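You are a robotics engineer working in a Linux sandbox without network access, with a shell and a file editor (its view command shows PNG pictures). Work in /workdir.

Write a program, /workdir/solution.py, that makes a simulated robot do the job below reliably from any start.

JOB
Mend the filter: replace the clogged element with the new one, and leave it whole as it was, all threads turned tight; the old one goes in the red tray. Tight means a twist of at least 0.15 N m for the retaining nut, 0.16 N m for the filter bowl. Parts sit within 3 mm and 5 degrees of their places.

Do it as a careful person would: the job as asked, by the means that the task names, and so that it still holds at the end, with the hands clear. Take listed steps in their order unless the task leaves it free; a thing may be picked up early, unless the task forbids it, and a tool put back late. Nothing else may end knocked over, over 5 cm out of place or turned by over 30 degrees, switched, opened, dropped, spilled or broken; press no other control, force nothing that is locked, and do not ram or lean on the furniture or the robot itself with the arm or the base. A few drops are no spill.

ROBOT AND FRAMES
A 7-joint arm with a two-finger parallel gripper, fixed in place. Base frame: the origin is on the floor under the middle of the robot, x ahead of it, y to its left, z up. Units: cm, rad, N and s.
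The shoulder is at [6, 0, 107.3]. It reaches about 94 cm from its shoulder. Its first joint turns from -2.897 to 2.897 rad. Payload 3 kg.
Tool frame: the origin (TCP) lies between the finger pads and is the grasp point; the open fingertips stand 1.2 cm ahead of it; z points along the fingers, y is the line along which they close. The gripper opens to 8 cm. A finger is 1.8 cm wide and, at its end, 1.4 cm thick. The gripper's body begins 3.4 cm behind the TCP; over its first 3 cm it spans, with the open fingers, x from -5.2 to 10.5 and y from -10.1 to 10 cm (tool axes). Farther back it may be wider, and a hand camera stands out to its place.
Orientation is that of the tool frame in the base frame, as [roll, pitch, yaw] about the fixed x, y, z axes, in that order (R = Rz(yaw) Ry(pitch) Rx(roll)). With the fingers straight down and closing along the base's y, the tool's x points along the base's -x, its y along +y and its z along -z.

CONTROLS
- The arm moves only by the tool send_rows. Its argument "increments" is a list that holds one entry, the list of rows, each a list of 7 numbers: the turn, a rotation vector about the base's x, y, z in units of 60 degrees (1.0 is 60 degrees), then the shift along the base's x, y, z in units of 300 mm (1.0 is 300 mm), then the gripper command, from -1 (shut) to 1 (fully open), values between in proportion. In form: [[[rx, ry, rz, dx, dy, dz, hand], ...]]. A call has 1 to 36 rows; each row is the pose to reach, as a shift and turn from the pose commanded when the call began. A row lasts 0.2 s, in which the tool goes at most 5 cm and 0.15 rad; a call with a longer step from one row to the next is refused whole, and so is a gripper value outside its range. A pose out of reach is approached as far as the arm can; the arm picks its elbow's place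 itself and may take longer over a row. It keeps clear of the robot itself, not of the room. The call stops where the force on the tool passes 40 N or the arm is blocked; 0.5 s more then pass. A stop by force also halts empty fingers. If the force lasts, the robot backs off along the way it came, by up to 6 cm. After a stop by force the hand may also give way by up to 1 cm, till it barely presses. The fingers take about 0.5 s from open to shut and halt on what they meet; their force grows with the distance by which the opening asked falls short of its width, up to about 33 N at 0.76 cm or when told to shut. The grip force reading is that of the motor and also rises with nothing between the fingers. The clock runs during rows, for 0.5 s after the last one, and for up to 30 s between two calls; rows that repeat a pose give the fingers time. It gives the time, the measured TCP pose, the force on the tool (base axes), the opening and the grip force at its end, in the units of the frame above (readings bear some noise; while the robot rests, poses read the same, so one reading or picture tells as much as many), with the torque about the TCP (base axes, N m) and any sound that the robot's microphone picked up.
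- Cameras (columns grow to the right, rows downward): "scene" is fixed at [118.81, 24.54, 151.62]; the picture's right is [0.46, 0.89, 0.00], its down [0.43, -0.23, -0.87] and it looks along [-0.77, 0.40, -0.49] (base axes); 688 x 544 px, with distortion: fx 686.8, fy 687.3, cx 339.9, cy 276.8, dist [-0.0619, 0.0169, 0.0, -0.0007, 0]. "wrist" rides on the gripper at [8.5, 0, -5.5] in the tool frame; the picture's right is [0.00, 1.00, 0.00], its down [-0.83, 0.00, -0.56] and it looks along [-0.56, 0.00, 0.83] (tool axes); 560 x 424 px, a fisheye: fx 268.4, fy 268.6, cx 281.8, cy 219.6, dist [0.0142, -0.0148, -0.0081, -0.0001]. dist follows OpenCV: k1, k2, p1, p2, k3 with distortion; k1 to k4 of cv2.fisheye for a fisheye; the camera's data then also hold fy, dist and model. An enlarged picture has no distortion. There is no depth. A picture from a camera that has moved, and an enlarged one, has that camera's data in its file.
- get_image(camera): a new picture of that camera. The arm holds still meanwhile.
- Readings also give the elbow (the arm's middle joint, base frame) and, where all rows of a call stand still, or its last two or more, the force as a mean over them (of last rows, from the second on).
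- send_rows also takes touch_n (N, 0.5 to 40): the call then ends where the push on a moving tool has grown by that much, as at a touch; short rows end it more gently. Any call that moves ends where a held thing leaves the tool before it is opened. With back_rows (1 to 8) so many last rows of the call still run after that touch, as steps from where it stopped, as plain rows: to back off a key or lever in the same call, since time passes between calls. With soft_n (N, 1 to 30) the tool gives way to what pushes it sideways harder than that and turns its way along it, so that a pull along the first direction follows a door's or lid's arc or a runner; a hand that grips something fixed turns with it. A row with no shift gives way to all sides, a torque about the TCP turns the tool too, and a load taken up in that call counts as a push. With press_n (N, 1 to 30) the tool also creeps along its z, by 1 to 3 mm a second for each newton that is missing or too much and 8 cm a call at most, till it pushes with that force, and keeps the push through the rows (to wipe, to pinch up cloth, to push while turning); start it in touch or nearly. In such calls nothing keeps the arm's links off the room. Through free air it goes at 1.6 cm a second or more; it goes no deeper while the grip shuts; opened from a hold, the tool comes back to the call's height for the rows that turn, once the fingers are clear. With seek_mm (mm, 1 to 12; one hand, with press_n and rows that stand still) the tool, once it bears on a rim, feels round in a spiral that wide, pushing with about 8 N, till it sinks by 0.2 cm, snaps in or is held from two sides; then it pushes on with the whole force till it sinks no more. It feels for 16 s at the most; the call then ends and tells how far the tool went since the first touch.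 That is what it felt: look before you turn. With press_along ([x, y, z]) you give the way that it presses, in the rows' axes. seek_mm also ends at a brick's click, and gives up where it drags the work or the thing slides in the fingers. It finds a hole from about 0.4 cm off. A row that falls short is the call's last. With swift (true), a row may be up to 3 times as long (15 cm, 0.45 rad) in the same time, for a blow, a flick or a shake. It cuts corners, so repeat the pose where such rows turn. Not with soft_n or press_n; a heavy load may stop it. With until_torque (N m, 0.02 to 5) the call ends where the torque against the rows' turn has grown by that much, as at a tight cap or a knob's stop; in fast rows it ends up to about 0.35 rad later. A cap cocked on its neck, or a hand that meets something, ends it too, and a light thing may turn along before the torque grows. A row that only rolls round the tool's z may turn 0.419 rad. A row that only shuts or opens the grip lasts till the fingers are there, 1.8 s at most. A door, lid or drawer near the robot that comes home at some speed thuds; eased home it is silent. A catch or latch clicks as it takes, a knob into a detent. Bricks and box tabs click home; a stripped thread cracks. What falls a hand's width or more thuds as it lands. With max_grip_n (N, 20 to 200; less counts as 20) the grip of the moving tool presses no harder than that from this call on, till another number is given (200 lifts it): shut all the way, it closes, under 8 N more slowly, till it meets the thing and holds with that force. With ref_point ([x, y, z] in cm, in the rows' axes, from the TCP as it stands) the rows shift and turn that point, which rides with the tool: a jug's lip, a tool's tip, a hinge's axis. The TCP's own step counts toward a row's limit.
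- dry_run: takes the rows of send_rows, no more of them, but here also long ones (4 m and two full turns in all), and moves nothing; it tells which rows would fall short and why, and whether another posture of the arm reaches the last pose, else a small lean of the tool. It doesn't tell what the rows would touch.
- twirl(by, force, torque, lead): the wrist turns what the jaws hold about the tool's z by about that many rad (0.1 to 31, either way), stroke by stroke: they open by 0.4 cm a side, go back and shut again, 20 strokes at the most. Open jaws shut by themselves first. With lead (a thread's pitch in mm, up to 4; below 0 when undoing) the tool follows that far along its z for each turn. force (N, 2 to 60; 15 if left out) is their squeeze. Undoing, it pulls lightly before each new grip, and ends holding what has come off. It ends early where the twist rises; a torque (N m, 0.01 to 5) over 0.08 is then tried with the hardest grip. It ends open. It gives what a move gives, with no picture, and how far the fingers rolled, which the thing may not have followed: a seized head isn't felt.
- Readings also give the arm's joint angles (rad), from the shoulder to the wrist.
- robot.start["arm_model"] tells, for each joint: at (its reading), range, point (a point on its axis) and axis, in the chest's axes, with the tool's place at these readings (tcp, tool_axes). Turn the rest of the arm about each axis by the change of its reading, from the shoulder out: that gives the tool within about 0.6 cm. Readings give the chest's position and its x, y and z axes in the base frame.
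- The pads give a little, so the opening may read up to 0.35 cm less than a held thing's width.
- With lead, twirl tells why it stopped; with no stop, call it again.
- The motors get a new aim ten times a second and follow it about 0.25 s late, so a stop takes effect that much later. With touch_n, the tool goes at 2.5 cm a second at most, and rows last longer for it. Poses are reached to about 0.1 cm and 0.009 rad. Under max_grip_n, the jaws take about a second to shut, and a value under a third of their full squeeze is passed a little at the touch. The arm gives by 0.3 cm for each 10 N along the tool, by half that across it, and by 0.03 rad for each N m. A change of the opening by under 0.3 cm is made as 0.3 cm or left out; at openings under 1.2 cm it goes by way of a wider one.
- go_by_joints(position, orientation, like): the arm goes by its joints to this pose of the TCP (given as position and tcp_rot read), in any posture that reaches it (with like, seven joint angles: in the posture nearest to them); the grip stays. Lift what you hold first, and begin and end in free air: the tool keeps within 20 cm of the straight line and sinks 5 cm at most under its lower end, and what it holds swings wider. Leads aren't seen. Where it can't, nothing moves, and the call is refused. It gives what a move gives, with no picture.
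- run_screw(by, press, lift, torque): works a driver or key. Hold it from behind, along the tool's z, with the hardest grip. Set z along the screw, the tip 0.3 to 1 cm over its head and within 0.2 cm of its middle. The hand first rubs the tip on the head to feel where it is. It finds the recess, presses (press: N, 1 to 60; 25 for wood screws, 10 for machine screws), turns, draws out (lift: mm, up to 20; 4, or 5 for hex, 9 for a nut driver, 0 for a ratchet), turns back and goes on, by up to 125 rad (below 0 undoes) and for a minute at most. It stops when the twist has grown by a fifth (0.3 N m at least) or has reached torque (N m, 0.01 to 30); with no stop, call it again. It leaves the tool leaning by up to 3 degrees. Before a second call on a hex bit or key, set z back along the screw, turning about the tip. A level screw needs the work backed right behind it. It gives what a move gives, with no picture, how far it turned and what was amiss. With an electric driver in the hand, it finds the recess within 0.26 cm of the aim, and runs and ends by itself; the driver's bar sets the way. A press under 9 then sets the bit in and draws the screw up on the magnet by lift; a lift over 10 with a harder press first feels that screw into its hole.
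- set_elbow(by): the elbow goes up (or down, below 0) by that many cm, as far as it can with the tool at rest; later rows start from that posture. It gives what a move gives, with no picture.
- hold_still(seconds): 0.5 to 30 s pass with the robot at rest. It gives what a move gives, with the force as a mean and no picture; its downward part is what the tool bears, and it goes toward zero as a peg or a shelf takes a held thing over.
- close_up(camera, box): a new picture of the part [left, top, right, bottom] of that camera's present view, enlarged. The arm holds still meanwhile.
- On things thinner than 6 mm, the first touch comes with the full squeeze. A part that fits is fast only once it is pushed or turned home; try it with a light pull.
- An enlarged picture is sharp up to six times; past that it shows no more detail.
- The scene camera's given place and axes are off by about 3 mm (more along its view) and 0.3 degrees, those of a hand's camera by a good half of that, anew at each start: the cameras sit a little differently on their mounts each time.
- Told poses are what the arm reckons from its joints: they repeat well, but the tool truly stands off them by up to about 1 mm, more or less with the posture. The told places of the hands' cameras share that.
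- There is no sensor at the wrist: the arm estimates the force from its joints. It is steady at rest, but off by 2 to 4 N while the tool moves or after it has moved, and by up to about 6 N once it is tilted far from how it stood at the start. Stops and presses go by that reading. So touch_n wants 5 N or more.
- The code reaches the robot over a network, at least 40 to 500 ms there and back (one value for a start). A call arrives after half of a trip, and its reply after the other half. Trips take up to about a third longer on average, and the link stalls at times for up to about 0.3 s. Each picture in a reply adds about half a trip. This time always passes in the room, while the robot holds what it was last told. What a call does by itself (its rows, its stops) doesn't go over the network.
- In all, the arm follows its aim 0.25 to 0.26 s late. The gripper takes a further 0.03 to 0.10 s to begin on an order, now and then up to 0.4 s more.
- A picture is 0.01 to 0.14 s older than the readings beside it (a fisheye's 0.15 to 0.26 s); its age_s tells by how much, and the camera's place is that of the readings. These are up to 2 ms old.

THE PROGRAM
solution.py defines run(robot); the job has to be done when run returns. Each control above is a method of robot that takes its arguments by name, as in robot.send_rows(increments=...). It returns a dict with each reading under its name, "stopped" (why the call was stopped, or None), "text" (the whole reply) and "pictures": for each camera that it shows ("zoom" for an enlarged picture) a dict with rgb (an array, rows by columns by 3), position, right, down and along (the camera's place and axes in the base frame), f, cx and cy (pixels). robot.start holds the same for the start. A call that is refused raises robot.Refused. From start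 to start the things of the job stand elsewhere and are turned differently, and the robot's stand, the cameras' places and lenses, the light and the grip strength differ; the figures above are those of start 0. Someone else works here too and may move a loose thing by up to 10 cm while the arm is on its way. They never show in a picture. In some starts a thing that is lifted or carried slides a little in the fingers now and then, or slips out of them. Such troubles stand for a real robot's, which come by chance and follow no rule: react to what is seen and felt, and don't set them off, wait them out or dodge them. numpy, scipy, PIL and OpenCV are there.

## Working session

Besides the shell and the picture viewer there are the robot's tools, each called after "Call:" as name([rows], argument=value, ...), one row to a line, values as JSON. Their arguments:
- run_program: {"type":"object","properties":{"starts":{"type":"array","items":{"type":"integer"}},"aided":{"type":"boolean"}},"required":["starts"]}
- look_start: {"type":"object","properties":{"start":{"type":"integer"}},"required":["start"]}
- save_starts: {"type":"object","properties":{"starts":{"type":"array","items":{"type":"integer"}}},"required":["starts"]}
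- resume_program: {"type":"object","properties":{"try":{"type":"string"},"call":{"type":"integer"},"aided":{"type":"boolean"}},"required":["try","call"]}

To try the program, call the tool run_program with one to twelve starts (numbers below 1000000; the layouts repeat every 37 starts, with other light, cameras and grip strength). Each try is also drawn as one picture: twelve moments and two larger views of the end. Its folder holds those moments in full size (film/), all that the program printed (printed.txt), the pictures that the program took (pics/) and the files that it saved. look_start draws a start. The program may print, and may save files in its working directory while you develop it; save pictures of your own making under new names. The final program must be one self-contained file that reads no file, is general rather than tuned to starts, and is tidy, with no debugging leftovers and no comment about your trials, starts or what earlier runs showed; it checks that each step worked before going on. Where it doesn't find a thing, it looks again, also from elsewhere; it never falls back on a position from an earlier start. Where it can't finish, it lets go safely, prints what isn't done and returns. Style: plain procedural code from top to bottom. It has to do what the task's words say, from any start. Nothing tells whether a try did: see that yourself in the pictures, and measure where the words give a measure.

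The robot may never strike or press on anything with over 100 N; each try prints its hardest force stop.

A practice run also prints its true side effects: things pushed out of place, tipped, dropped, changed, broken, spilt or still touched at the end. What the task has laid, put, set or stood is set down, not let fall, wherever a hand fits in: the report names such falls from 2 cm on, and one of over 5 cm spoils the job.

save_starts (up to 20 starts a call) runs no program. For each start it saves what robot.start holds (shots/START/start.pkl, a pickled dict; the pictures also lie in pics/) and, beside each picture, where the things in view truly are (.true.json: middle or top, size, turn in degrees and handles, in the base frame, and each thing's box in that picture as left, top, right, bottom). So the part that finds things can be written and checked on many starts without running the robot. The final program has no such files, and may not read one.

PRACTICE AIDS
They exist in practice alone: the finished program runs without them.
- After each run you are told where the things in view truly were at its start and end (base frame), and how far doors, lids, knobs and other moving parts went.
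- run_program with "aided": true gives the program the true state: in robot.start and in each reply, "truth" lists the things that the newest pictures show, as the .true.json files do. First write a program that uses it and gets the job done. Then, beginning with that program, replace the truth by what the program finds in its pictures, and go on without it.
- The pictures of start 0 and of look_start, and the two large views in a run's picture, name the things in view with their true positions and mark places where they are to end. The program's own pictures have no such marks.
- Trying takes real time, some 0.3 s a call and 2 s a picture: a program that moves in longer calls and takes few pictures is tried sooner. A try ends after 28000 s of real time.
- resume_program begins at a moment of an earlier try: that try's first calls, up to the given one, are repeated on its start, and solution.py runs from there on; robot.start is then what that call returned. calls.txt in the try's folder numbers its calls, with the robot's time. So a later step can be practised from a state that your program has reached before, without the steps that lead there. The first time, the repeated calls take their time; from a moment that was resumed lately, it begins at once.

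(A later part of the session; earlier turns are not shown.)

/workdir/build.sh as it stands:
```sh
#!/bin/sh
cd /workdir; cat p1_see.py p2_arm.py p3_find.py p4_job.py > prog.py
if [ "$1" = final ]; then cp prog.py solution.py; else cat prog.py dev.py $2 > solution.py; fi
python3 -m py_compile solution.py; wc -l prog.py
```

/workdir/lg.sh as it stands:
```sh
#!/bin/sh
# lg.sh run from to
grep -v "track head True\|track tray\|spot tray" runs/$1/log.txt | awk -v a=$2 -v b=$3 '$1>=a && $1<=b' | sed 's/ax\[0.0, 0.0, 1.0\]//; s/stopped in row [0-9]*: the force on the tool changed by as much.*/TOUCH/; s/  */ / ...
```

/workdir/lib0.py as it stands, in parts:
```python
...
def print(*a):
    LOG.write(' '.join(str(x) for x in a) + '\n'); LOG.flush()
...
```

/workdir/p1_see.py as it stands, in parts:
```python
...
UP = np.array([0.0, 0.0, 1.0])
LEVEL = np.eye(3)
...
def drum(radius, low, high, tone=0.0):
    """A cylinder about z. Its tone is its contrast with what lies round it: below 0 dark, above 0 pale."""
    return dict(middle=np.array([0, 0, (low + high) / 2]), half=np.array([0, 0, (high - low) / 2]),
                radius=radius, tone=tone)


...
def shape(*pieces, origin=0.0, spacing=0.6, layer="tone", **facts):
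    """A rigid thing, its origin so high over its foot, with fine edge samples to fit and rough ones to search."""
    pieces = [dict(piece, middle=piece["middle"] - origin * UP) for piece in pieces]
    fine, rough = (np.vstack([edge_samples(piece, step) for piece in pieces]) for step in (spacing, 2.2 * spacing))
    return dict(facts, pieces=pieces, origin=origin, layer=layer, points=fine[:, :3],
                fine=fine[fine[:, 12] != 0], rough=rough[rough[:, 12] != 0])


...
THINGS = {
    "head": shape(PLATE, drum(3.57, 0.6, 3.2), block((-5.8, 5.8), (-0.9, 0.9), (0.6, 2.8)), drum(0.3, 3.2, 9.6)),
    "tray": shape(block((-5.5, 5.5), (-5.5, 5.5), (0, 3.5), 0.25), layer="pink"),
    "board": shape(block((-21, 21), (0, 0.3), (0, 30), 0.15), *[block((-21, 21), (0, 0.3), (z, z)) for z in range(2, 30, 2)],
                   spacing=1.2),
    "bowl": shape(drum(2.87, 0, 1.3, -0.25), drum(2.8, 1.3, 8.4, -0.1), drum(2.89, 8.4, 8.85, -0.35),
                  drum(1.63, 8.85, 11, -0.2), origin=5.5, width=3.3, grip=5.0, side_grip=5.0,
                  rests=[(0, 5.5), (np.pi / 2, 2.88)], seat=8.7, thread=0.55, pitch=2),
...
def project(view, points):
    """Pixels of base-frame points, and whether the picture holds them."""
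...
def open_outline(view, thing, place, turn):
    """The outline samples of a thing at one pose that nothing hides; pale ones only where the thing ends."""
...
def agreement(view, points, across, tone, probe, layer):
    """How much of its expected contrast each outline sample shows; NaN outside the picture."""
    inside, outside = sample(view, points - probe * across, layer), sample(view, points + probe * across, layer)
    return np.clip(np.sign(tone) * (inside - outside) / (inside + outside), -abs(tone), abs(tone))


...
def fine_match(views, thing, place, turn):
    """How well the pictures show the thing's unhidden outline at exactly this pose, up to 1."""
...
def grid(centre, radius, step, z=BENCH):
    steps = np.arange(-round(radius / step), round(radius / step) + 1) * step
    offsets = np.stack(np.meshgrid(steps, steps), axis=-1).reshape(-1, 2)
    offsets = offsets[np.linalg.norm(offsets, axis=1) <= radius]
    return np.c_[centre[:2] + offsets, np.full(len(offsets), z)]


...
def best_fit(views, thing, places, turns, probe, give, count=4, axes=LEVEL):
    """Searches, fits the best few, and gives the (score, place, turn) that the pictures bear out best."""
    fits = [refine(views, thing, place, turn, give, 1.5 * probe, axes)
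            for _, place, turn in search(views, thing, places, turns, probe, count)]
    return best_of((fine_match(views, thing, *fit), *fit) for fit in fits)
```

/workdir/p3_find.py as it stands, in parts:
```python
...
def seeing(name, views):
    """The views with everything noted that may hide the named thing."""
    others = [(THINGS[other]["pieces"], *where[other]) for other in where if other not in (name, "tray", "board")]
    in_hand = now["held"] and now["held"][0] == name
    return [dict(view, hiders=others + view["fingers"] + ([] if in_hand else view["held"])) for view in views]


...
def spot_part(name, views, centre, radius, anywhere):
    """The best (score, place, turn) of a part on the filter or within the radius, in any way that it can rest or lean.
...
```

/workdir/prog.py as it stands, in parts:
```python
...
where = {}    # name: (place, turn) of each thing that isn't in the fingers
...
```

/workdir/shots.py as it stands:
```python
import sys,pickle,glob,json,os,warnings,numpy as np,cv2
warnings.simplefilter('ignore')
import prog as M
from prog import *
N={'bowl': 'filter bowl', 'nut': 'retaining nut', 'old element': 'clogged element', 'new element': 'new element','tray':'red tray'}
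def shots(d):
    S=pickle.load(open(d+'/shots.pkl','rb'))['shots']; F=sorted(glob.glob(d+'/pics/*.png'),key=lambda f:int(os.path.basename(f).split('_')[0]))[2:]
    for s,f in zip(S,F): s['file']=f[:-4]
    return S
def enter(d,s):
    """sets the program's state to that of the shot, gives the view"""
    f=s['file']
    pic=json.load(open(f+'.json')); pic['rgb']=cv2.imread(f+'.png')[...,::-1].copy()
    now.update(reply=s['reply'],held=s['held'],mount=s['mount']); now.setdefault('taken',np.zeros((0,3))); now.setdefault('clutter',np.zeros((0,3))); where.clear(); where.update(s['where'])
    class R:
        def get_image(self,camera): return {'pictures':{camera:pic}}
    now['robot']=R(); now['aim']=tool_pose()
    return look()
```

Call:
run_program(starts=[2,8,9,10,11,12,13,14], aided=true)

```text
start 2: the program ran to its end; ended at 1058 s after 352 calls; force stops 0; side effects: none; picture: runs/025_start2/film.png
truly, at the start (base frame, cm): new element middle [35.3, 61.8, 76.6], turned -161.0 degrees; retaining nut middle [29.7, 73.0, 83.3], turned 0.0 degrees; filter bowl middle [29.7, 73.0, 82.7], turned 0.0 degrees; clogged element middle [29.7, 73.0, 79.8], turned 0.0 degrees; red tray top [14.7, 75.0, 74.4], turned -180.0 degrees; lens clip middle [-6.5, 62.0, 74.9], turned 0.0 degrees; lens clip middle [-0.5, 62.0, 74.9], turned 0.0 degrees; long scan lens middle [-1.5, 69.5, 75.3], turned 0.0 degrees; scan head plate middle [-28.0, 75.0, 77.0], turned 0.0 degrees
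truly, at the end (base frame, cm): new element middle [29.7, 73.0, 79.8], turned -161.0 degrees; retaining nut middle [29.7, 73.0, 83.3], turned 27.0 degrees; filter bowl middle [29.7, 73.0, 82.7], turned 27.0 degrees; clogged element middle [14.7, 75.1, 77.0], turned 150.0 degrees; red tray top [14.7, 75.0, 74.4], turned -180.0 degrees; lens clip middle [-0.5, 62.0, 74.9], turned 0.0 degrees; waste tray middle [14.7, 75.0, 75.7], turned 0.0 degrees; long scan lens middle [-1.5, 69.5, 75.3], turned 0.0 degrees; clamp ring middle [4.0, 77.0, 74.4], turned -180.0 degrees; lens clip middle [-6.5, 62.0, 74.9], turned 0.0 degrees; polygon mirror middle [-4.5, 77.0, 74.6], turned 0.0 degrees; rotor nut middle [4.0, 85.0, 74.8], turned 0.0 degrees; beam sensor middle [-4.5, 85.0, 75.5], turned 0.0 degrees; leaflet middle [32.7, 95.4, 87.3], turned -3.0 degrees
truly, parts that move: air supply lever turns from 0 (shut) to 90 (open) degrees: 0 at the start, 0 to 0 on the way, 0 at the end
The filter is mended: new element in, nut and bowl tight, old element in the tray.

start 8: the program ran to its end; ended at 1120 s after 409 calls; force stops 0; side effects: none; picture: runs/025_start8/film.png
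truly, at the start (base frame, cm): new element middle [41.3, 67.8, 76.6], turned 90.0 degrees; retaining nut middle [29.7, 68.0, 83.3], turned 0.0 degrees; filter bowl middle [29.7, 68.0, 82.7], turned 0.0 degrees; clogged element middle [29.7, 68.0, 79.8], turned 0.0 degrees; red tray top [14.7, 70.0, 74.4], turned 180.0 degrees; lens clip middle [-0.5, 57.0, 74.9], turned 0.0 degrees; waste tray middle [14.7, 70.0, 75.7], turned 0.0 degrees; long scan lens middle [-1.5, 64.5, 75.3], turned 0.0 degrees; lens clip middle [-6.5, 57.0, 74.9], turned 0.0 degrees; clamp ring middle [4.0, 72.0, 74.4], turned 180.0 degrees
truly, at the end (base frame, cm): new element middle [29.7, 68.0, 79.8], turned 91.0 degrees; retaining nut middle [29.7, 68.0, 83.3], turned -44.0 degrees; filter bowl middle [29.7, 68.0, 82.7], turned -51.0 degrees; clogged element middle [14.7, 70.0, 77.0], turned 150.0 degrees; red tray top [14.7, 70.0, 74.4], turned 180.0 degrees; waste tray middle [14.7, 70.0, 75.7], turned 0.0 degrees; lens clip middle [-0.5, 57.0, 74.9], turned 0.0 degrees; long scan lens middle [-1.5, 64.5, 75.3], turned 0.0 degrees; clamp ring middle [4.0, 72.0, 74.4], turned 180.0 degrees; lens clip middle [-6.5, 57.0, 74.9], turned 0.0 degrees; rotor nut middle [4.0, 80.0, 74.8], turned 0.0 degrees; polygon mirror middle [-4.5, 72.0, 74.6], turned 0.0 degrees; beam sensor middle [-4.5, 80.0, 75.5], turned 0.0 degrees; leaflet middle [23.8, 94.5, 87.3], turned 0.0 degrees
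truly, parts that move: air supply lever turns from 0 (shut) to 90 (open) degrees: 0 at the start, 0 to 0 on the way, 0 at the end
Mishap: the bowl isn't where it was.
Mishap: the bowl isn't where it was.
Mishap: the bowl doesn't go onto the filter.
The filter is mended: new element in, nut and bowl tight, old element in the tray.

start 9: the program ran to its end; ended at 1000 s after 369 calls; force stops 0; side effects: none; picture: runs/025_start9/film.png
truly, at the start (base frame, cm): new element middle [34.3, 57.1, 76.6], turned 41.0 degrees; retaining nut middle [34.7, 68.0, 83.3], turned 0.0 degrees; filter bowl middle [34.7, 68.0, 82.7], turned 0.0 degrees; clogged element middle [34.7, 68.0, 79.8], turned 0.0 degrees; red tray top [19.7, 70.0, 74.4], turned 180.0 degrees
truly, at the end (base frame, cm): new element middle [34.7, 68.0, 79.8], turned 26.0 degrees; retaining nut middle [34.7, 68.0, 83.3], turned 1.0 degrees; filter bowl middle [34.7, 68.0, 82.7], turned 16.0 degrees; clogged element middle [19.6, 70.0, 77.0], turned 15.0 degrees; red tray top [19.7, 70.0, 74.4], turned 180.0 degrees; waste tray middle [19.7, 70.0, 75.7], turned 0.0 degrees; lens clip middle [4.5, 57.0, 74.9], turned 0.0 degrees; long scan lens middle [3.5, 64.5, 75.3], turned 0.0 degrees; clamp ring middle [9.0, 72.0, 74.4], turned 180.0 degrees; lens clip middle [-1.5, 57.0, 74.9], turned 0.0 degrees; rotor nut middle [9.0, 80.0, 74.8], turned 0.0 degrees; polygon mirror middle [0.5, 72.0, 74.6], turned 0.0 degrees; beam sensor middle [0.5, 80.0, 75.5], turned 0.0 degrees
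truly, parts that move: air supply lever turns from 0 (shut) to 90 (open) degrees: 0 at the start, 0 to 0 on the way, 0 at the end
Mishap: the bowl isn't where it was.
The filter is mended: new element in, nut and bowl tight, old element in the tray.

start 10: the program ran to its end; ended at 1082 s after 374 calls; force stops 0; side effects: none; picture: runs/025_start10/film.png
truly, at the start (base frame, cm): new element middle [35.7, 58.5, 76.6], turned 5.0 degrees; retaining nut middle [29.7, 68.0, 83.3], turned 0.0 degrees; filter bowl middle [29.7, 68.0, 82.7], turned 0.0 degrees; clogged element middle [29.7, 68.0, 79.8], turned 0.0 degrees; red tray top [14.7, 70.0, 74.4], turned 180.0 degrees; lens clip middle [-0.5, 57.0, 74.9], turned 0.0 degrees; lens clip middle [-6.5, 57.0, 74.9], turned 0.0 degrees; long scan lens middle [-1.5, 64.5, 75.3], turned 0.0 degrees
truly, at the end (base frame, cm): new element middle [29.8, 68.0, 79.8], turned 79.0 degrees; retaining nut middle [29.7, 68.0, 83.3], turned -6.0 degrees; filter bowl middle [29.7, 68.0, 82.7], turned 15.0 degrees; clogged element middle [14.8, 70.0, 77.0], turned 15.0 degrees; red tray top [14.7, 70.0, 74.4], turned 180.0 degrees; waste tray middle [14.7, 70.0, 75.7], turned 0.0 degrees; lens clip middle [-0.5, 57.0, 74.9], turned 0.0 degrees; long scan lens middle [-1.5, 64.5, 75.3], turned 0.0 degrees; clamp ring middle [4.0, 72.0, 74.4], turned 180.0 degrees; lens clip middle [-6.5, 57.0, 74.9], turned 0.0 degrees; rotor nut middle [4.0, 80.0, 74.8], turned 0.0 degrees; polygon mirror middle [-4.5, 72.0, 74.6], turned 0.0 degrees; beam sensor middle [-4.5, 80.0, 75.5], turned 0.0 degrees; leaflet middle [23.0, 94.5, 87.3], turned -3.0 degrees
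truly, parts that move: air supply lever turns from 0 (shut) to 90 (open) degrees: 0 at the start, 0 to 0 on the way, 0 at the end
Mishap: the nut isn't where it was.
The filter is mended: new element in, nut and bowl tight, old element in the tray.

start 11: the program ran to its end; ended at 276 s after 67 calls; force stops 0; side effects: none; picture: runs/025_start11/film.png
truly, at the start (base frame, cm): new element middle [40.8, 73.7, 76.6], turned 137.0 degrees; retaining nut middle [29.7, 68.0, 83.3], turned 0.0 degrees; filter bowl middle [29.7, 68.0, 82.7], turned 0.0 degrees; clogged element middle [29.7, 68.0, 79.8], turned 0.0 degrees; red tray top [14.7, 70.0, 74.4], turned -180.0 degrees; lens clip middle [-6.5, 57.0, 74.9], turned 0.0 degrees; lens clip middle [-0.5, 57.0, 74.9], turned 0.0 degrees; long scan lens middle [-1.5, 64.5, 75.3], turned 0.0 degrees
truly, at the end (base frame, cm): new element middle [40.8, 73.7, 76.6], turned 137.0 degrees; retaining nut middle [29.7, 68.0, 83.3], turned 0.0 degrees; filter bowl middle [29.7, 68.0, 82.7], turned 0.0 degrees; clogged element middle [29.7, 68.0, 79.8], turned 0.0 degrees; red tray top [14.7, 70.0, 74.4], turned -180.0 degrees; waste tray middle [14.7, 70.0, 75.7], turned 0.0 degrees; lens clip middle [-0.5, 57.0, 74.9], turned 0.0 degrees; clamp ring middle [4.0, 72.0, 74.4], turned -180.0 degrees; long scan lens middle [-1.5, 64.5, 75.3], turned 0.0 degrees; rotor nut middle [4.0, 80.0, 74.8], turned 0.0 degrees; lens clip middle [-6.5, 57.0, 74.9], turned 0.0 degrees; polygon mirror middle [-4.5, 72.0, 74.6], turned 0.0 degrees
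truly, parts that move: air supply lever turns from 0 (shut) to 90 (open) degrees: 0 at the start, 0 to 0 on the way, 0 at the end
Mishap: the bowl isn't to be seen on the filter.
Stopped, as the bowl isn't to be found. Not done: take the bowl off; take the nut off; put the old element in the tray; put the new element on; screw the nut tight; screw the bowl tight; check that the old element is still in the tray.

start 12: the program ran to its end; ended at 957 s after 350 calls; force stops 0; side effects: none; picture: runs/025_start12/film.png
truly, at the start (base frame, cm): new element middle [25.0, 62.8, 76.6], turned -146.0 degrees; retaining nut middle [24.7, 73.0, 83.3], turned 0.0 degrees; filter bowl middle [24.7, 73.0, 82.7], turned 0.0 degrees; clogged element middle [24.7, 73.0, 79.8], turned 0.0 degrees; red tray top [9.7, 75.0, 74.4], turned 180.0 degrees
truly, at the end (base frame, cm): new element middle [24.8, 72.9, 79.8], turned -147.0 degrees; retaining nut middle [24.7, 73.0, 83.3], turned -6.0 degrees; filter bowl middle [24.7, 73.0, 82.7], turned 10.0 degrees; clogged element middle [9.8, 75.0, 77.0], turned 0.0 degrees; red tray top [9.7, 75.0, 74.4], turned 180.0 degrees; waste tray middle [9.7, 75.0, 75.7], turned 0.0 degrees; lens clip middle [-5.5, 62.0, 74.9], turned 0.0 degrees; long scan lens middle [-6.5, 69.5, 75.3], turned 0.0 degrees; clamp ring middle [-1.0, 77.0, 74.4], turned 180.0 degrees; lens clip middle [-11.5, 62.0, 74.9], turned 0.0 degrees; polygon mirror middle [-9.5, 77.0, 74.6], turned 0.0 degrees; rotor nut middle [-1.0, 85.0, 74.8], turned 0.0 degrees; beam sensor middle [-9.5, 85.0, 75.5], turned 0.0 degrees
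truly, parts that move: air supply lever turns from 0 (shut) to 90 (open) degrees: 0 at the start, 0 to 0 on the way, 0 at the end
The filter is mended: new element in, nut and bowl tight, old element in the tray.

start 13: the program ran to its end; ended at 1089 s after 361 calls; force stops 0; side effects: none; picture: runs/025_start13/film.png
truly, at the start (base frame, cm): new element middle [30.9, 68.8, 76.6], turned 123.0 degrees; retaining nut middle [19.7, 73.0, 83.3], turned 0.0 degrees; filter bowl middle [19.7, 73.0, 82.7], turned 0.0 degrees; clogged element middle [19.7, 73.0, 79.8], turned 0.0 degrees; red tray top [4.7, 75.0, 74.4], turned 180.0 degrees
truly, at the end (base frame, cm): new element middle [19.8, 73.0, 79.8], turned 123.0 degrees; retaining nut middle [19.7, 73.0, 83.3], turned -52.0 degrees; filter bowl middle [19.7, 73.0, 82.7], turned -176.0 degrees; clogged element middle [4.6, 75.1, 77.0], turned 150.0 degrees; red tray top [4.7, 75.0, 74.4], turned 180.0 degrees; waste tray middle [4.7, 75.0, 75.7], turned 0.0 degrees; lens clip middle [-10.5, 62.0, 74.9], turned 0.0 degrees; long scan lens middle [-11.5, 69.5, 75.3], turned 0.0 degrees; clamp ring middle [-6.0, 77.0, 74.4], turned 180.0 degrees; lens clip middle [-16.5, 62.0, 74.9], turned 0.0 degrees; polygon mirror middle [-14.5, 77.0, 74.6], turned 0.0 degrees; rotor nut middle [-6.0, 85.0, 74.8], turned 0.0 degrees; beam sensor middle [-14.5, 85.0, 75.5], turned 0.0 degrees
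truly, parts that move: air supply lever turns from 0 (shut) to 90 (open) degrees: 0 at the start, 0 to 0 on the way, 0 at the end
Mishap: the nut isn't where it was.
The filter is mended: new element in, nut and bowl tight, old element in the tray.

start 14: the program ran to its end; ended at 970 s after 349 calls; force stops 0; side effects: none; picture: runs/025_start14/film.png
truly, at the start (base frame, cm): new element middle [36.5, 57.9, 76.6], turned -138.0 degrees; retaining nut middle [29.7, 68.0, 83.3], turned 0.0 degrees; filter bowl middle [29.7, 68.0, 82.7], turned 0.0 degrees; clogged element middle [29.7, 68.0, 79.8], turned 0.0 degrees; red tray top [14.7, 70.0, 74.4], turned 180.0 degrees
truly, at the end (base frame, cm): new element middle [29.7, 67.9, 79.8], turned -137.0 degrees; retaining nut middle [29.7, 68.0, 83.3], turned 7.0 degrees; filter bowl middle [29.7, 68.0, 82.7], turned 23.0 degrees; clogged element middle [14.8, 70.0, 77.0], turned 0.0 degrees; red tray top [14.7, 70.0, 74.4], turned 180.0 degrees; waste tray middle [14.7, 70.0, 75.7], turned 0.0 degrees; lens clip middle [-0.5, 57.0, 74.9], turned 0.0 degrees; long scan lens middle [-1.5, 64.5, 75.3], turned 0.0 degrees; clamp ring middle [4.0, 72.0, 74.4], turned 180.0 degrees; lens clip middle [-6.5, 57.0, 74.9], turned 0.0 degrees; rotor nut middle [4.0, 80.0, 74.8], turned 0.0 degrees; polygon mirror middle [-4.5, 72.0, 74.6], turned 0.0 degrees; beam sensor middle [-4.5, 80.0, 75.5], turned 0.0 degrees; leaflet middle [20.2, 96.6, 87.3], turned 4.0 degrees
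truly, parts that move: air supply lever turns from 0 (shut) to 90 (open) degrees: 0 at the start, 0 to 0 on the way, 0 at the end
The filter is mended: new element in, nut and bowl tight, old element in the tray.
```

```bash
cd /workdir && ./lg.sh 025_start11 0 280 170 | head -50; grep "track head" runs/025_start11/log.txt | cut -c1-120 | head
```

```text
 0.0 > face [30.0,67.5,74.0]
 4.8 * go_by_joints (24.46 51.84 109.96) op 8.00 F (-1.60 -0.60 0.00) T -0.03 q3 0.2 q7 -0.0 el 139 
 49.9 filter [29.65,68.04,74.01] mount [-0.0,0.01,0.15,-0.24,0.57,0.39] true [29.7,68.0,82.7] tilt 0 yaw 0.0
 49.9 board ([24.14,89.87,74.0] ax[0.12,0.46,0.88])
 49.9 > find tray [29.65,68.04,74.01] (. . . .)
 49.9 > find new element [29.65,68.04,74.01] (. . . .)
 49.9 spot new element (0.83 [40.64,73.74,76.66] ) true [40.8,73.7,76.6] tilt 0 yaw 137.0
 49.9 > take_off bowl
 61.5 ! height_on_filter Mishap("the bowl isn't to be seen on the filter")
 61.5 ! reach_round Mishap("the bowl isn't to be seen on the filter")
 61.5 ! take_off Mishap("the bowl isn't to be seen on the filter")
 61.5 > recover bowl
 64.5 > find bowl [29.63,68.04,82.7]
 80.1 spot bowl (0.31 [12.72,70.7,77.25] ax[-0.04,1.0,0.0]) true [29.7,68.0,82.7] tilt 0 yaw 0.0
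 113.5 spot bowl (0.38 [15.42,72.42,76.85] ax[-1.0,0.04,-0.08]) true [29.7,68.0,82.7] tilt 0 yaw 0.0
 156.1 spot bowl (0.39 [-13.97,72.59,76.78] ax[-0.64,0.77,-0.0]) true [29.7,68.0,82.7] tilt 0 yaw 0.0
 198.1 spot bowl (0.34 [12.54,68.26,77.18] ax[-0.05,-1.0,0.01]) true [29.7,68.0,82.7] tilt 0 yaw 0.0
 239.7 spot bowl (0.29 [33.96,91.47,79.34] ax[0.01,-0.03,1.0]) true [29.7,68.0,82.7] tilt 0 yaw 0.0
 239.7 ! find Trouble("the bowl isn't to be found")
 239.7 ! recover Trouble("the bowl isn't to be found")
 239.7 > withdraw
 276.3 cpu 193.69
  61.5  track head True 0.60 ([29.65, 69.12, 74.01] ax[0.0, 0.0, 1.0]) 
```

```bash
cd /workdir && for s in 8 9 10 13; do echo "== $s"; grep -B3 -A6 "! reach_round\|! put_on Mishap(\"the bowl doesn" runs/025_start$s/log.txt | grep -v "track head True\|> \|! put_on Mishap(\"the . isn\|! screw_on" | sed 's/ax\[0.0, 0.0, 1.0\]//; s/  */ /g; s/, /,/g' | cut -c1-150; done
```

```text
== 8
 792.9 grip [15.83,58.05,84.51] ax[0.0,0.0,-1.0] roll -0.69 tilt 0.00
 797.8 track bowl False 0.38 ([15.82,58.06,79.51] ax[0.0,-0.0,1.0]) true [15.8,58.1,79.5] tilt 0 yaw 54.0
 797.8 ! reach_round Mishap("the bowl isn't where it was")
 797.8 ! put_on Mishap("the bowl isn't where it was")
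 817.3 spot bowl (0.53 [15.88,58.39,79.83] ax[-0.02,-0.12,0.99]) true [15.8,58.1,79.5] tilt 0 yaw 54.0
--
 817.3 grip [15.77,57.78,84.87] ax[0.04,0.08,-1.0] roll 0.37 tilt 0.00
 839.5 track bowl False 0.39 ([15.88,58.39,79.83] ax[-0.02,-0.12,0.99]) true [15.8,58.1,79.5] tilt 0 yaw 54.0
 839.5 ! reach_round Mishap("the bowl isn't where it was")
 839.5 ! put_on Mishap("the bowl isn't where it was")
 857.3 spot bowl (0.54 [15.86,58.36,79.71] ax[-0.02,-0.11,0.99]) true [15.8,58.1,79.5] tilt 0 yaw 54.0
--
 895.3 * send_rows (29.66 67.96 93.86) op 3.28 F (1.00 0.30 0.90) T -0.19 q3 0.3 q7 -1.5 el 127 stopped in row 6: the force on the tool changed by as 
 899.2 * send_rows (29.68 68.28 93.32) op 3.28 F (0.40 1.10 0.00) T -0.13 q3 0.3 q7 -1.5 el 126 stopped in row 5: it sank and bears again,or is held f
 899.2 held bowl ([0.07,0.03,5.23] ax[-0.02,-0.0,-1.0]) score 0.57 ([29.64,68.21,88.09] ax[-0.0,0.01,1.0]) true [29.3,68.3,88.1] tilt 5 yaw -36.0
 899.2 ! put_on Mishap("the bowl doesn't go onto the filter")
 904.7 held bowl ([0.02,0.04,5.26] ax[-0.02,-0.0,-1.0]) score 0.52 ([45.67,63.97,90.43] ax[0.0,0.01,1.0]) true [45.4,64.2,90.5] tilt 5 yaw -66.0
 912.9 * send_rows (45.82 63.92 84.94) op 3.28 F (0.20 0.60 0.00) T -0.22 q3 0.2 q7 -1.3 el 120 stopped in row 11: the force on the tool changed by as
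 912.9 lower gap 0.17
== 9
 759.4 grip [50.65,61.04,84.51] ax[0.0,0.0,-1.0] roll -0.89 tilt 0.00
 763.6 track bowl False 0.06 ([50.66,61.03,79.51] ax[-0.0,0.0,1.0]) true [44.8,64.3,79.5] tilt 0 yaw 15.0
 763.6 ! reach_round Mishap("the bowl isn't where it was")
 763.6 ! put_on Mishap("the bowl isn't where it was")
 780.9 spot bowl (0.51 [44.63,64.27,79.56] ax[-0.0,-0.0,1.0]) true [44.8,64.3,79.5] tilt 0 yaw 15.0
== 10
 528.9 grip [15.78,58.06,76.15] ax[0.0,0.26,-0.97] roll -3.33 tilt 0.00
 539.4 track nut True 1.00 ([15.75,58.05,74.91] ax[0.01,0.0,1.0]) true [15.8,58.0,74.9] tilt 0 yaw 134.0
 544.7 track nut False 0.04 ([15.75,58.05,74.91] ax[0.01,0.0,1.0]) true [10.2,60.2,74.9] tilt 0 yaw 121.0
 544.7 ! reach_round Mishap("the nut isn't where it was")
 544.7 ! put_on Mishap("the nut isn't where it was")
 562.1 spot nut (0.98 [10.23,60.24,74.89] ax[-0.0,0.0,1.0]) true [10.2,60.2,74.9] tilt 0 yaw 121.0
== 13
 546.7 grip [36.74,63.03,75.96] ax[0.0,0.0,-1.0] roll -0.72 tilt 0.00
 552.0 track nut True 0.99 ([36.77,62.93,74.91] ax[-0.0,0.0,1.0]) true [36.8,63.0,74.9] tilt 0 yaw -31.0
 557.6 track nut False 0.03 ([36.77,62.93,74.91] ax[-0.0,0.0,1.0]) true [29.7,63.1,74.9] tilt 0 yaw -30.0
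 557.6 ! reach_round Mishap("the nut isn't where it was")
 557.6 ! put_on Mishap("the nut isn't where it was")
 578.0 spot nut (0.95 [29.59,63.1,74.91] ax[-0.01,-0.01,1.0]) true [29.7,63.1,74.9] tilt 0 yaw -30.0
```

```bash
cd /workdir && cat dbg.py | head -40; cat mont.py | head -20; cat > /tmp/u.py <<'EOF'
import sys,time; sys.path.insert(0,'/workdir')
from shots import *
out=[]
for d,t,name in (('runs/025_start11',61.5,'bowl'),('runs/025_start8',797.8,'bowl'),('runs/025_start9',763.6,'bowl')):
    S=shots(d); s=[s for s in S if abs(s['reply']['time_s']-t)<0.06 and s['camera']=='wrist'][0]
    v=enter(d,s); c=np.array(s['truth'][N[name]]['centre'])
    u,w,_=project(v,c[None]); u,w=int(u[0]),int(w[0])
    im=cv2.copyMakeBorder(v['rgb'],120,120,120,120,0)[w:w+240,u:u+240]
    out.append(cv2.resize(im,None,fx=2,fy=2,interpolation=cv2.INTER_CUBIC))
cv2.imwrite('v/a.png',np.hstack(out)[...,::-1])
EOF
python3 /tmp/u.py
```

```text
import cv2, numpy as np
from scipy.spatial.transform import Rotation
def draw(M, view, items, zoom=3, half=None, centre=None, gamma=0.7):
    im=(255*(view['rgb'][...,::-1]/255.)**gamma).astype(np.uint8)
    im=cv2.resize(im,None,fx=zoom,fy=zoom,interpolation=cv2.INTER_CUBIC)
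    for thing,place,turn in items:
        P,n,t=M.open_outline(view,thing,np.array(place,float),turn)
        u,v,ok=M.project(view,P)
        for a,b,tt in zip(u[ok],v[ok],t[ok]):
            cv2.circle(im,(int((a+.5)*zoom*16-8),int((b+.5)*zoom*16-8)),22,(0,255,0) if tt<0 else (255,80,0),-1,cv2.LINE_AA,4)
    if half:
        u,v,ok=M.project(view,np.array([centre],float)); x,y=int(u[0]*zoom),int(v[0]*zoom)
        im=cv2.getRectSubPix(im,(2*half,2*half),(x,y))
    return im
CAM=np.array([[0,1,0],[-0.829,0,-0.559],[-0.559,0,0.829]]).T
def tool_of(view):
    R=Rotation.from_matrix(view['axes']@np.linalg.inv(CAM)).as_matrix()
    return view['position']-R@[8.5,0,-5.5],R
import sys,cv2,numpy as np,os
def mont(fs,out,cols=3,scale=1.0,gamma=1.0):
    ims=[cv2.imread(f) if isinstance(f,str) else f for f in fs]
    H=max(i.shape[0] for i in ims);W=max(i.shape[1] for i in ims)
    o=[]
    for f,i in zip(fs,ims):
        if gamma!=1: i=(255*(i/255.)**gamma).astype(np.uint8)
        i=cv2.copyMakeBorder(i,0,H-i.shape[0],0,W-i.shape[1],0)
        if isinstance(f,str): cv2.putText(i,os.path.basename(f)[:-4],(5,18),0,0.6,(0,255,0),1)
        o.append(i)
    while len(o)%cols: o.append(np.zeros_like(o[0]))
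    m=np.vstack([np.hstack(o[r:r+cols]) for r in range(0,len(o),cols)])
    if scale!=1: m=cv2.resize(m,None,fx=scale,fy=scale,interpolation=cv2.INTER_AREA)
    cv2.imwrite(out,m)
if __name__=='__main__':
    cols=int(os.environ.get('C',3)); mont(sys.argv[1:],os.environ.get('O','v/a.png'),cols,float(os.environ.get('S',1)),float(os.environ.get('G',1)))
```

View /workdir/v/a.png

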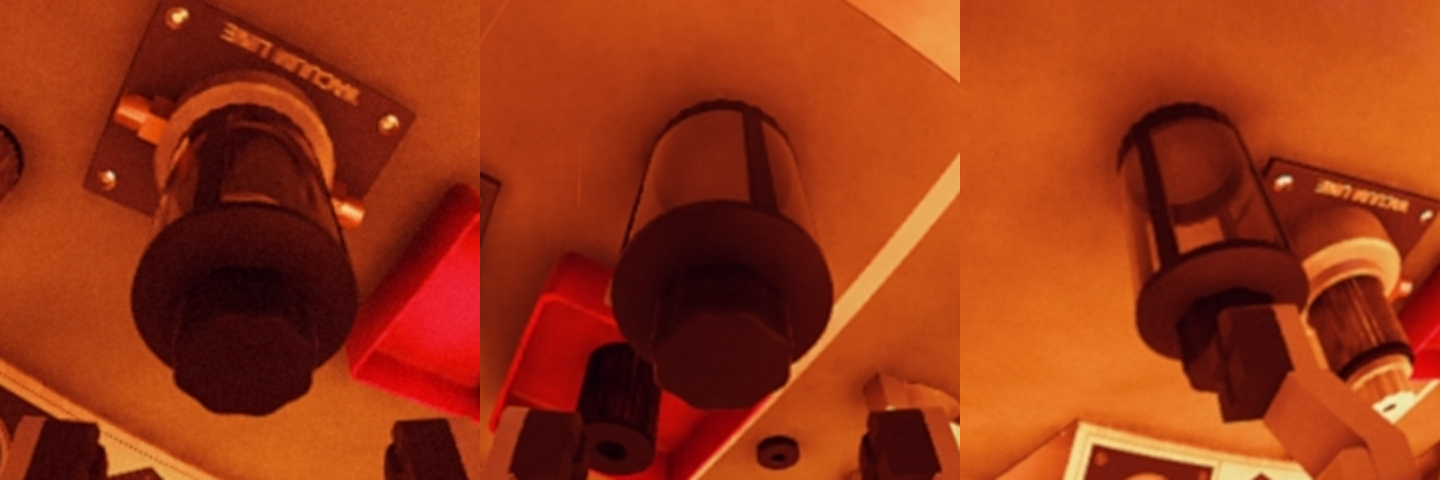

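```bash
cd /workdir && cat > /tmp/u.py <<'EOF'
import sys,time; sys.path.insert(0,'/workdir')
from shots import *
out=[]
for d,t,name in (('runs/025_start11',61.5,'head'),('runs/025_start8',797.8,'bowl'),('runs/025_start9',763.6,'bowl')):
    S=shots(d); s=[s for s in S if abs(s['reply']['time_s']-t)<0.06 and s['camera']=='wrist'][0]
    v=enter(d,s); c=np.array(s['truth']['filter bowl']['centre'])
    Z=3; im=cv2.resize((255*(v['rgb']/255)**0.7).astype(np.uint8),None,fx=Z,fy=Z,interpolation=cv2.INTER_CUBIC)
    for nm,pose in [('bowl',(c,LEVEL))]+([('head',where['head'])] if name=='head' else []):
        vv=seeing(nm,[v])[0]
        P,n,tn=open_outline(vv,THINGS[nm],*pose); a=agreement(vv,P,n,tn,0.15,'tone')/abs(tn)
        U,W,ok=project(v,P)
        for x,y,k in zip(U[ok],W[ok],a[ok]): cv2.circle(im,(int((x+.5)*Z),int((y+.5)*Z)),2,(0,255,0) if k>0.6 else (255,255,0) if k>0.2 else (0,120,255),-1)
        print(nm,fine_match([vv],THINGS[nm],*pose))
    u,w,_=project(v,c[None]); u,w=int(u[0]*Z),int(w[0]*Z)
    out.append(cv2.getRectSubPix(im,(560 if name=='head' else 400,660),(u,w+20)))
cv2.imwrite('v/a.png',np.hstack(out)[...,::-1])
EOF
python3 /tmp/u.py
```

```text
bowl 0.6544185386669874
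head 0.8129644609476202
bowl 0.30878971762049773
bowl 0.50222301203224
```

View /workdir/v/a.png

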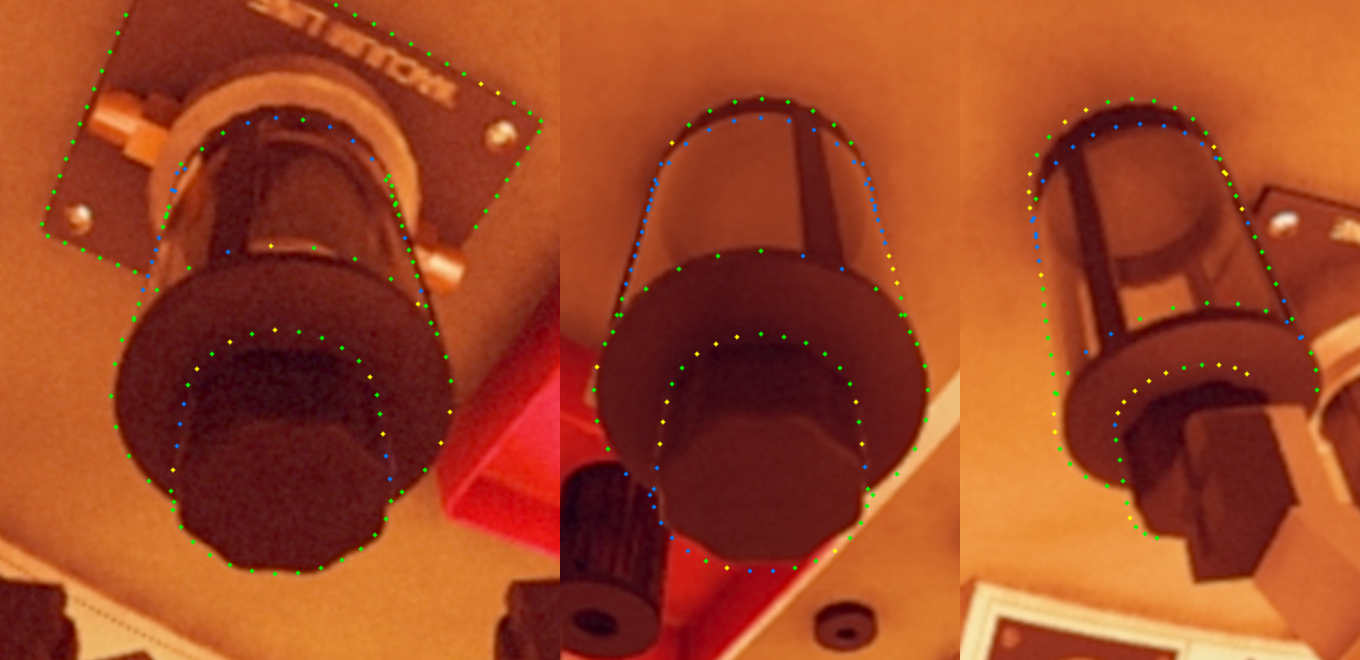

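```bash
cd /workdir && cat > /tmp/b.py <<'EOF'
import sys,time; sys.path.insert(0,'/workdir')
from shots import *
facts={k:v for k,v in THINGS['bowl'].items() if k not in('pieces','origin','layer','points','fine','rough')}
def mk(tube,ring=-0.25,cap=-0.35,knob=-0.2,kr=1.63,lo=0,hi=8.85): return shape(drum(2.87,0,1.3,ring),drum(2.8,lo,hi,tube),drum(2.89,8.4,8.85,cap),drum(kr,8.85,11,knob),origin=5.5,**facts)
models={'old':THINGS['bowl'],'t.05':mk(-0.05),'t0':mk(0),'t.04k':mk(-0.04,-0.2,-0.3,-0.1,1.58),'t.04k2':mk(-0.04,-0.2,-0.3,-0.15,1.6)}
data=[]
for d in sorted(glob.glob('runs/025_*'))+['runs/018_start5','runs/018_start22','runs/021_start0']:
    for s in shots(d)[::3]:
        t=s['truth'].get('filter bowl')
        if s['camera']!='wrist' or not t or t['tilt']>1 or 'head' not in s['where'] or (s['held'] and s['held'][0]=='bowl'): continue
        c=np.array(t['centre'])
        if np.linalg.norm((c-s['reply']['position'])[:2])>9: continue
        data.append((d,s,c))
print(len(data))
res={k:[] for k in models}
for d,s,c in data:
    v=enter(d,s); vs=seeing('bowl',[v]); on=np.linalg.norm((c-where['head'][0])[:2])<1
    for k,m in models.items():
        sc,p,R=best_fit(vs,m,grid(c+[0.3,0.1,0],1,0.2,c[2]),[LEVEL],0.22,[1,1,0,0,0,0],1)
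        sc2,p2,R=best_fit(vs,m,c+np.arange(-.3,1.2,.1)[:,None]*UP,[LEVEL],0.18,[.03,.03,.5,0,0,0],1)
        res[k].append((on,sc,np.linalg.norm(p-c) if p is not None else 9,p2[2]-c[2] if p2 is not None else 9))
for k,r in res.items():
    r=np.array(r)
    for on in (0,1):
        q=r[r[:,0]==on]; print(k,on,len(q),'score',np.percentile(q[:,1],[0,5,25,50]).round(2),'err',np.percentile(q[:,2],[50,90,100]).round(2),'dz',np.percentile(q[:,3],[0,10,50,90,100]).round(2))
EOF
time python3 /tmp/b.py
```

```text
111
old 0 30 score [0.43 0.44 0.51 0.55] err [0.1  0.16 0.21] dz [-0.17 -0.1  -0.01  0.22  0.62]
old 1 81 score [0.56 0.59 0.66 0.69] err [0.06 0.13 0.22] dz [-0.19 -0.11 -0.05  0.02  0.09]
t.05 0 30 score [0.51 0.54 0.58 0.63] err [0.1  0.15 0.21] dz [-0.17 -0.1   0.01  0.23  0.47]
t.05 1 81 score [0.59 0.64 0.71 0.74] err [0.06 0.12 0.15] dz [-0.18 -0.1  -0.05  0.02  0.12]
t0 0 30 score [0.49 0.51 0.59 0.64] err [0.1  0.16 0.21] dz [-0.17 -0.1  -0.    0.24  0.63]
t0 1 81 score [0.58 0.62 0.7  0.73] err [0.06 0.11 0.18] dz [-0.19 -0.11 -0.05  0.01  0.08]
t.04k 0 30 score [0.56 0.57 0.64 0.69] err [0.1  0.15 0.21] dz [-0.2  -0.08  0.04  0.19  0.3 ]
t.04k 1 81 score [0.64 0.73 0.77 0.82] err [0.06 0.11 0.16] dz [-0.12 -0.07 -0.02  0.06  0.12]
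t.04k2 0 30 score [0.52 0.55 0.6  0.67] err [0.1  0.15 0.21] dz [-0.18 -0.08  0.03  0.2   0.4 ]
t.04k2 1 81 score [0.61 0.68 0.75 0.78] err [0.06 0.11 0.15] dz [-0.13 -0.09 -0.03  0.05  0.09]
real	0m58.058s
user	0m57.882s
sys	0m0.272s
```

```bash
cd /workdir && cat > /tmp/b2.py <<'EOF'
import sys,time; sys.path.insert(0,'/workdir')
from shots import *
facts={k:v for k,v in THINGS['bowl'].items() if k not in('pieces','origin','layer','points','fine','rough')}
def mk(tube,ring=-0.25,cap=-0.35,knob=-0.2,kr=1.63,lo=0,hi=8.85): return shape(drum(2.87,0,1.3,ring),drum(2.8,lo,hi,tube),drum(2.89,8.4,8.85,cap),drum(kr,8.85,11,knob),origin=5.5,**facts)
models={'k':mk(-0.04,-0.2,-0.3,-0.1,1.58),'k3':mk(-0.03,-0.15,-0.3,-0.08,1.55)}
k=sys.argv[1]; THINGS['bowl']=models[k]
for d,t in (('runs/025_start8',817.3),('runs/025_start8',857.3),('runs/025_start9',780.9),('runs/025_start11',80.1),('runs/025_start11',156.1),('runs/021_start0',190.5),('runs/021_start20',None),('runs/021_start27',None),('runs/021_start6',None)):
    if t is None: t=float([l for l in open(d+'/log.txt') if 'spot bowl' in l][0].split()[0])
    S=[s for s in shots(d) if s['reply']['time_s']<t+0.06 and s['camera']=='wrist'][-4:]
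    views=[enter(d,s) for s in S]; tr=[s['truth'].get('filter bowl') for s in S if s['truth'].get('filter bowl')]
    t0=time.time(); sc,p,R=spot_part('bowl',views,np.r_[S[-1]['reply']['position'][:2],74],20,True)
    print(k,d[5:],round(sc,2),p.round(2),R[:,2].round(2),tr and (tr[0]['centre'],tr[0]['tilt']),round(time.time()-t0))
EOF
python3 /tmp/b2.py k > /tmp/o1 & python3 /tmp/b2.py k3 > /tmp/o2; wait; cat /tmp/o1 /tmp/o2
```

```text
k 025_start8 0.61 [15.79 57.99 79.53] [-0.  0.  1.] ([15.8, 58.1, 79.5], 0) 45
k 025_start8 0.62 [15.87 58.48 79.65] [-0.03 -0.16  0.99] ([15.8, 58.1, 79.5], 0) 33
k 025_start9 0.6 [44.63 64.27 79.56] [-0.  0.  1.] ([44.8, 64.3, 79.5], 0) 38
k 025_start11 0.36 [12.7  70.69 77.26] [-0.05  1.    0.  ] ([29.7, 68.0, 82.7], 0) 47
k 025_start11 0.35 [12.26 69.38 77.36] [-0.03 -0.99 -0.1 ] ([29.7, 68.0, 82.7], 0) 51
k 021_start0 0.67 [47.44 65.42 79.6 ] [0.05 0.11 0.99] ([47.6, 65.7, 79.5], 0) 37
k 021_start20 0.77 [57.68 62.08 76.77] [ 0.58  0.82 -0.01] ([57.6, 62.1, 76.9], 90) 35
k 021_start27 0.84 [39.46 65.64 76.8 ] [-0.47 -0.88  0.  ] ([39.5, 65.6, 76.9], 90) 52
k 021_start6 0.39 [ 1.94 81.12 77.34] [ 0.02  1.   -0.01] ([-50.2, 14.3, 2.9], 90) 43
k3 025_start8 0.65 [15.79 57.99 79.52] [-0.  0.  1.] ([15.8, 58.1, 79.5], 0) 45
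k3 025_start8 0.65 [15.78 57.98 79.49] [0.   0.01 1.  ] ([15.8, 58.1, 79.5], 0) 34
k3 025_start9 0.6 [44.63 64.27 79.53] [ 0. -0.  1.] ([44.8, 64.3, 79.5], 0) 38
k3 025_start11 0.41 [14.91 67.66 77.63] [-0.99  0.01  0.16] ([29.7, 68.0, 82.7], 0) 47
k3 025_start11 0.37 [12.12 69.09 77.99] [ 0.   -0.91 -0.41] ([29.7, 68.0, 82.7], 0) 50
k3 021_start0 0.7 [47.45 65.42 79.59] [0.05 0.11 0.99] ([47.6, 65.7, 79.5], 0) 37
k3 021_start20 0.76 [57.7  62.08 76.72] [ 0.58  0.82 -0.01] ([57.6, 62.1, 76.9], 90) 36
k3 021_start27 0.83 [39.47 65.64 76.8 ] [-0.47 -0.88  0.  ] ([39.5, 65.6, 76.9], 90) 51
k3 021_start6 0.4 [ 1.94 81.12 77.34] [ 0.02  1.   -0.01] ([-50.2, 14.3, 2.9], 90) 43
```

```bash
cd /workdir && sed -i 's/"bowl": shape(drum(2.87, 0, 1.3, -0.25), drum(2.8, 1.3, 8.4, -0.1), drum(2.89, 8.4, 8.85, -0.35),/"bowl": shape(drum(2.87, 0, 1.3, -0.2), drum(2.8, 0, 8.85, -0.04), drum(2.89, 8.4, 8.85, -0.3),/; s/drum(1.63, 8.85, 11, -0.2), origin=5.5/drum(1.58, 8.85, 11, -0.1), origin=5.5/' p1_see.py && ./build.sh && cat > /tmp/u.py <<'EOF'
import sys,time; sys.path.insert(0,'/workdir')
from shots import *
out=[]
for d,t,k in (('runs/025_start8',857.3,-1),('runs/025_start8',857.3,-3),('runs/021_start0',190.5,-2)):
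    s=[s for s in shots(d) if s['reply']['time_s']<t+0.06 and s['camera']=='wrist'][k]
    v=enter(d,s); c=np.array(s['truth']['filter bowl']['centre'])
    Z=4; im=cv2.resize((255*(v['rgb']/255)**0.7).astype(np.uint8),None,fx=Z,fy=Z,interpolation=cv2.INTER_CUBIC)
    for nm,pose in [('bowl',(c,LEVEL))]:
        vv=seeing(nm,[v])[0]
        P,n,tn=open_outline(vv,THINGS[nm],*pose); a=agreement(vv,P,n,tn,0.18,'tone')/abs(tn)
        U,W,ok=project(v,P)
        for x,y,k in zip(U[ok],W[ok],a[ok]): cv2.circle(im,(int((x+.5)*Z),int((y+.5)*Z)),2,(0,255,0) if k>0.6 else (255,255,0) if k>0.2 else (0,120,255),-1)
        print(nm,fine_match([vv],THINGS[nm],*pose))
    u,w,_=project(v,c[None]); u,w=int(u[0]*Z),int(w[0]*Z)
    out.append(cv2.getRectSubPix(im,(400,480),(u,w+10)))
cv2.imwrite('v/a.png',np.hstack(out)[...,::-1])
EOF
python3 /tmp/u.py
```

```text
1087 prog.py
bowl 0.728285253131469
bowl 0.5160877242320733
bowl 0.6652520579723457
```

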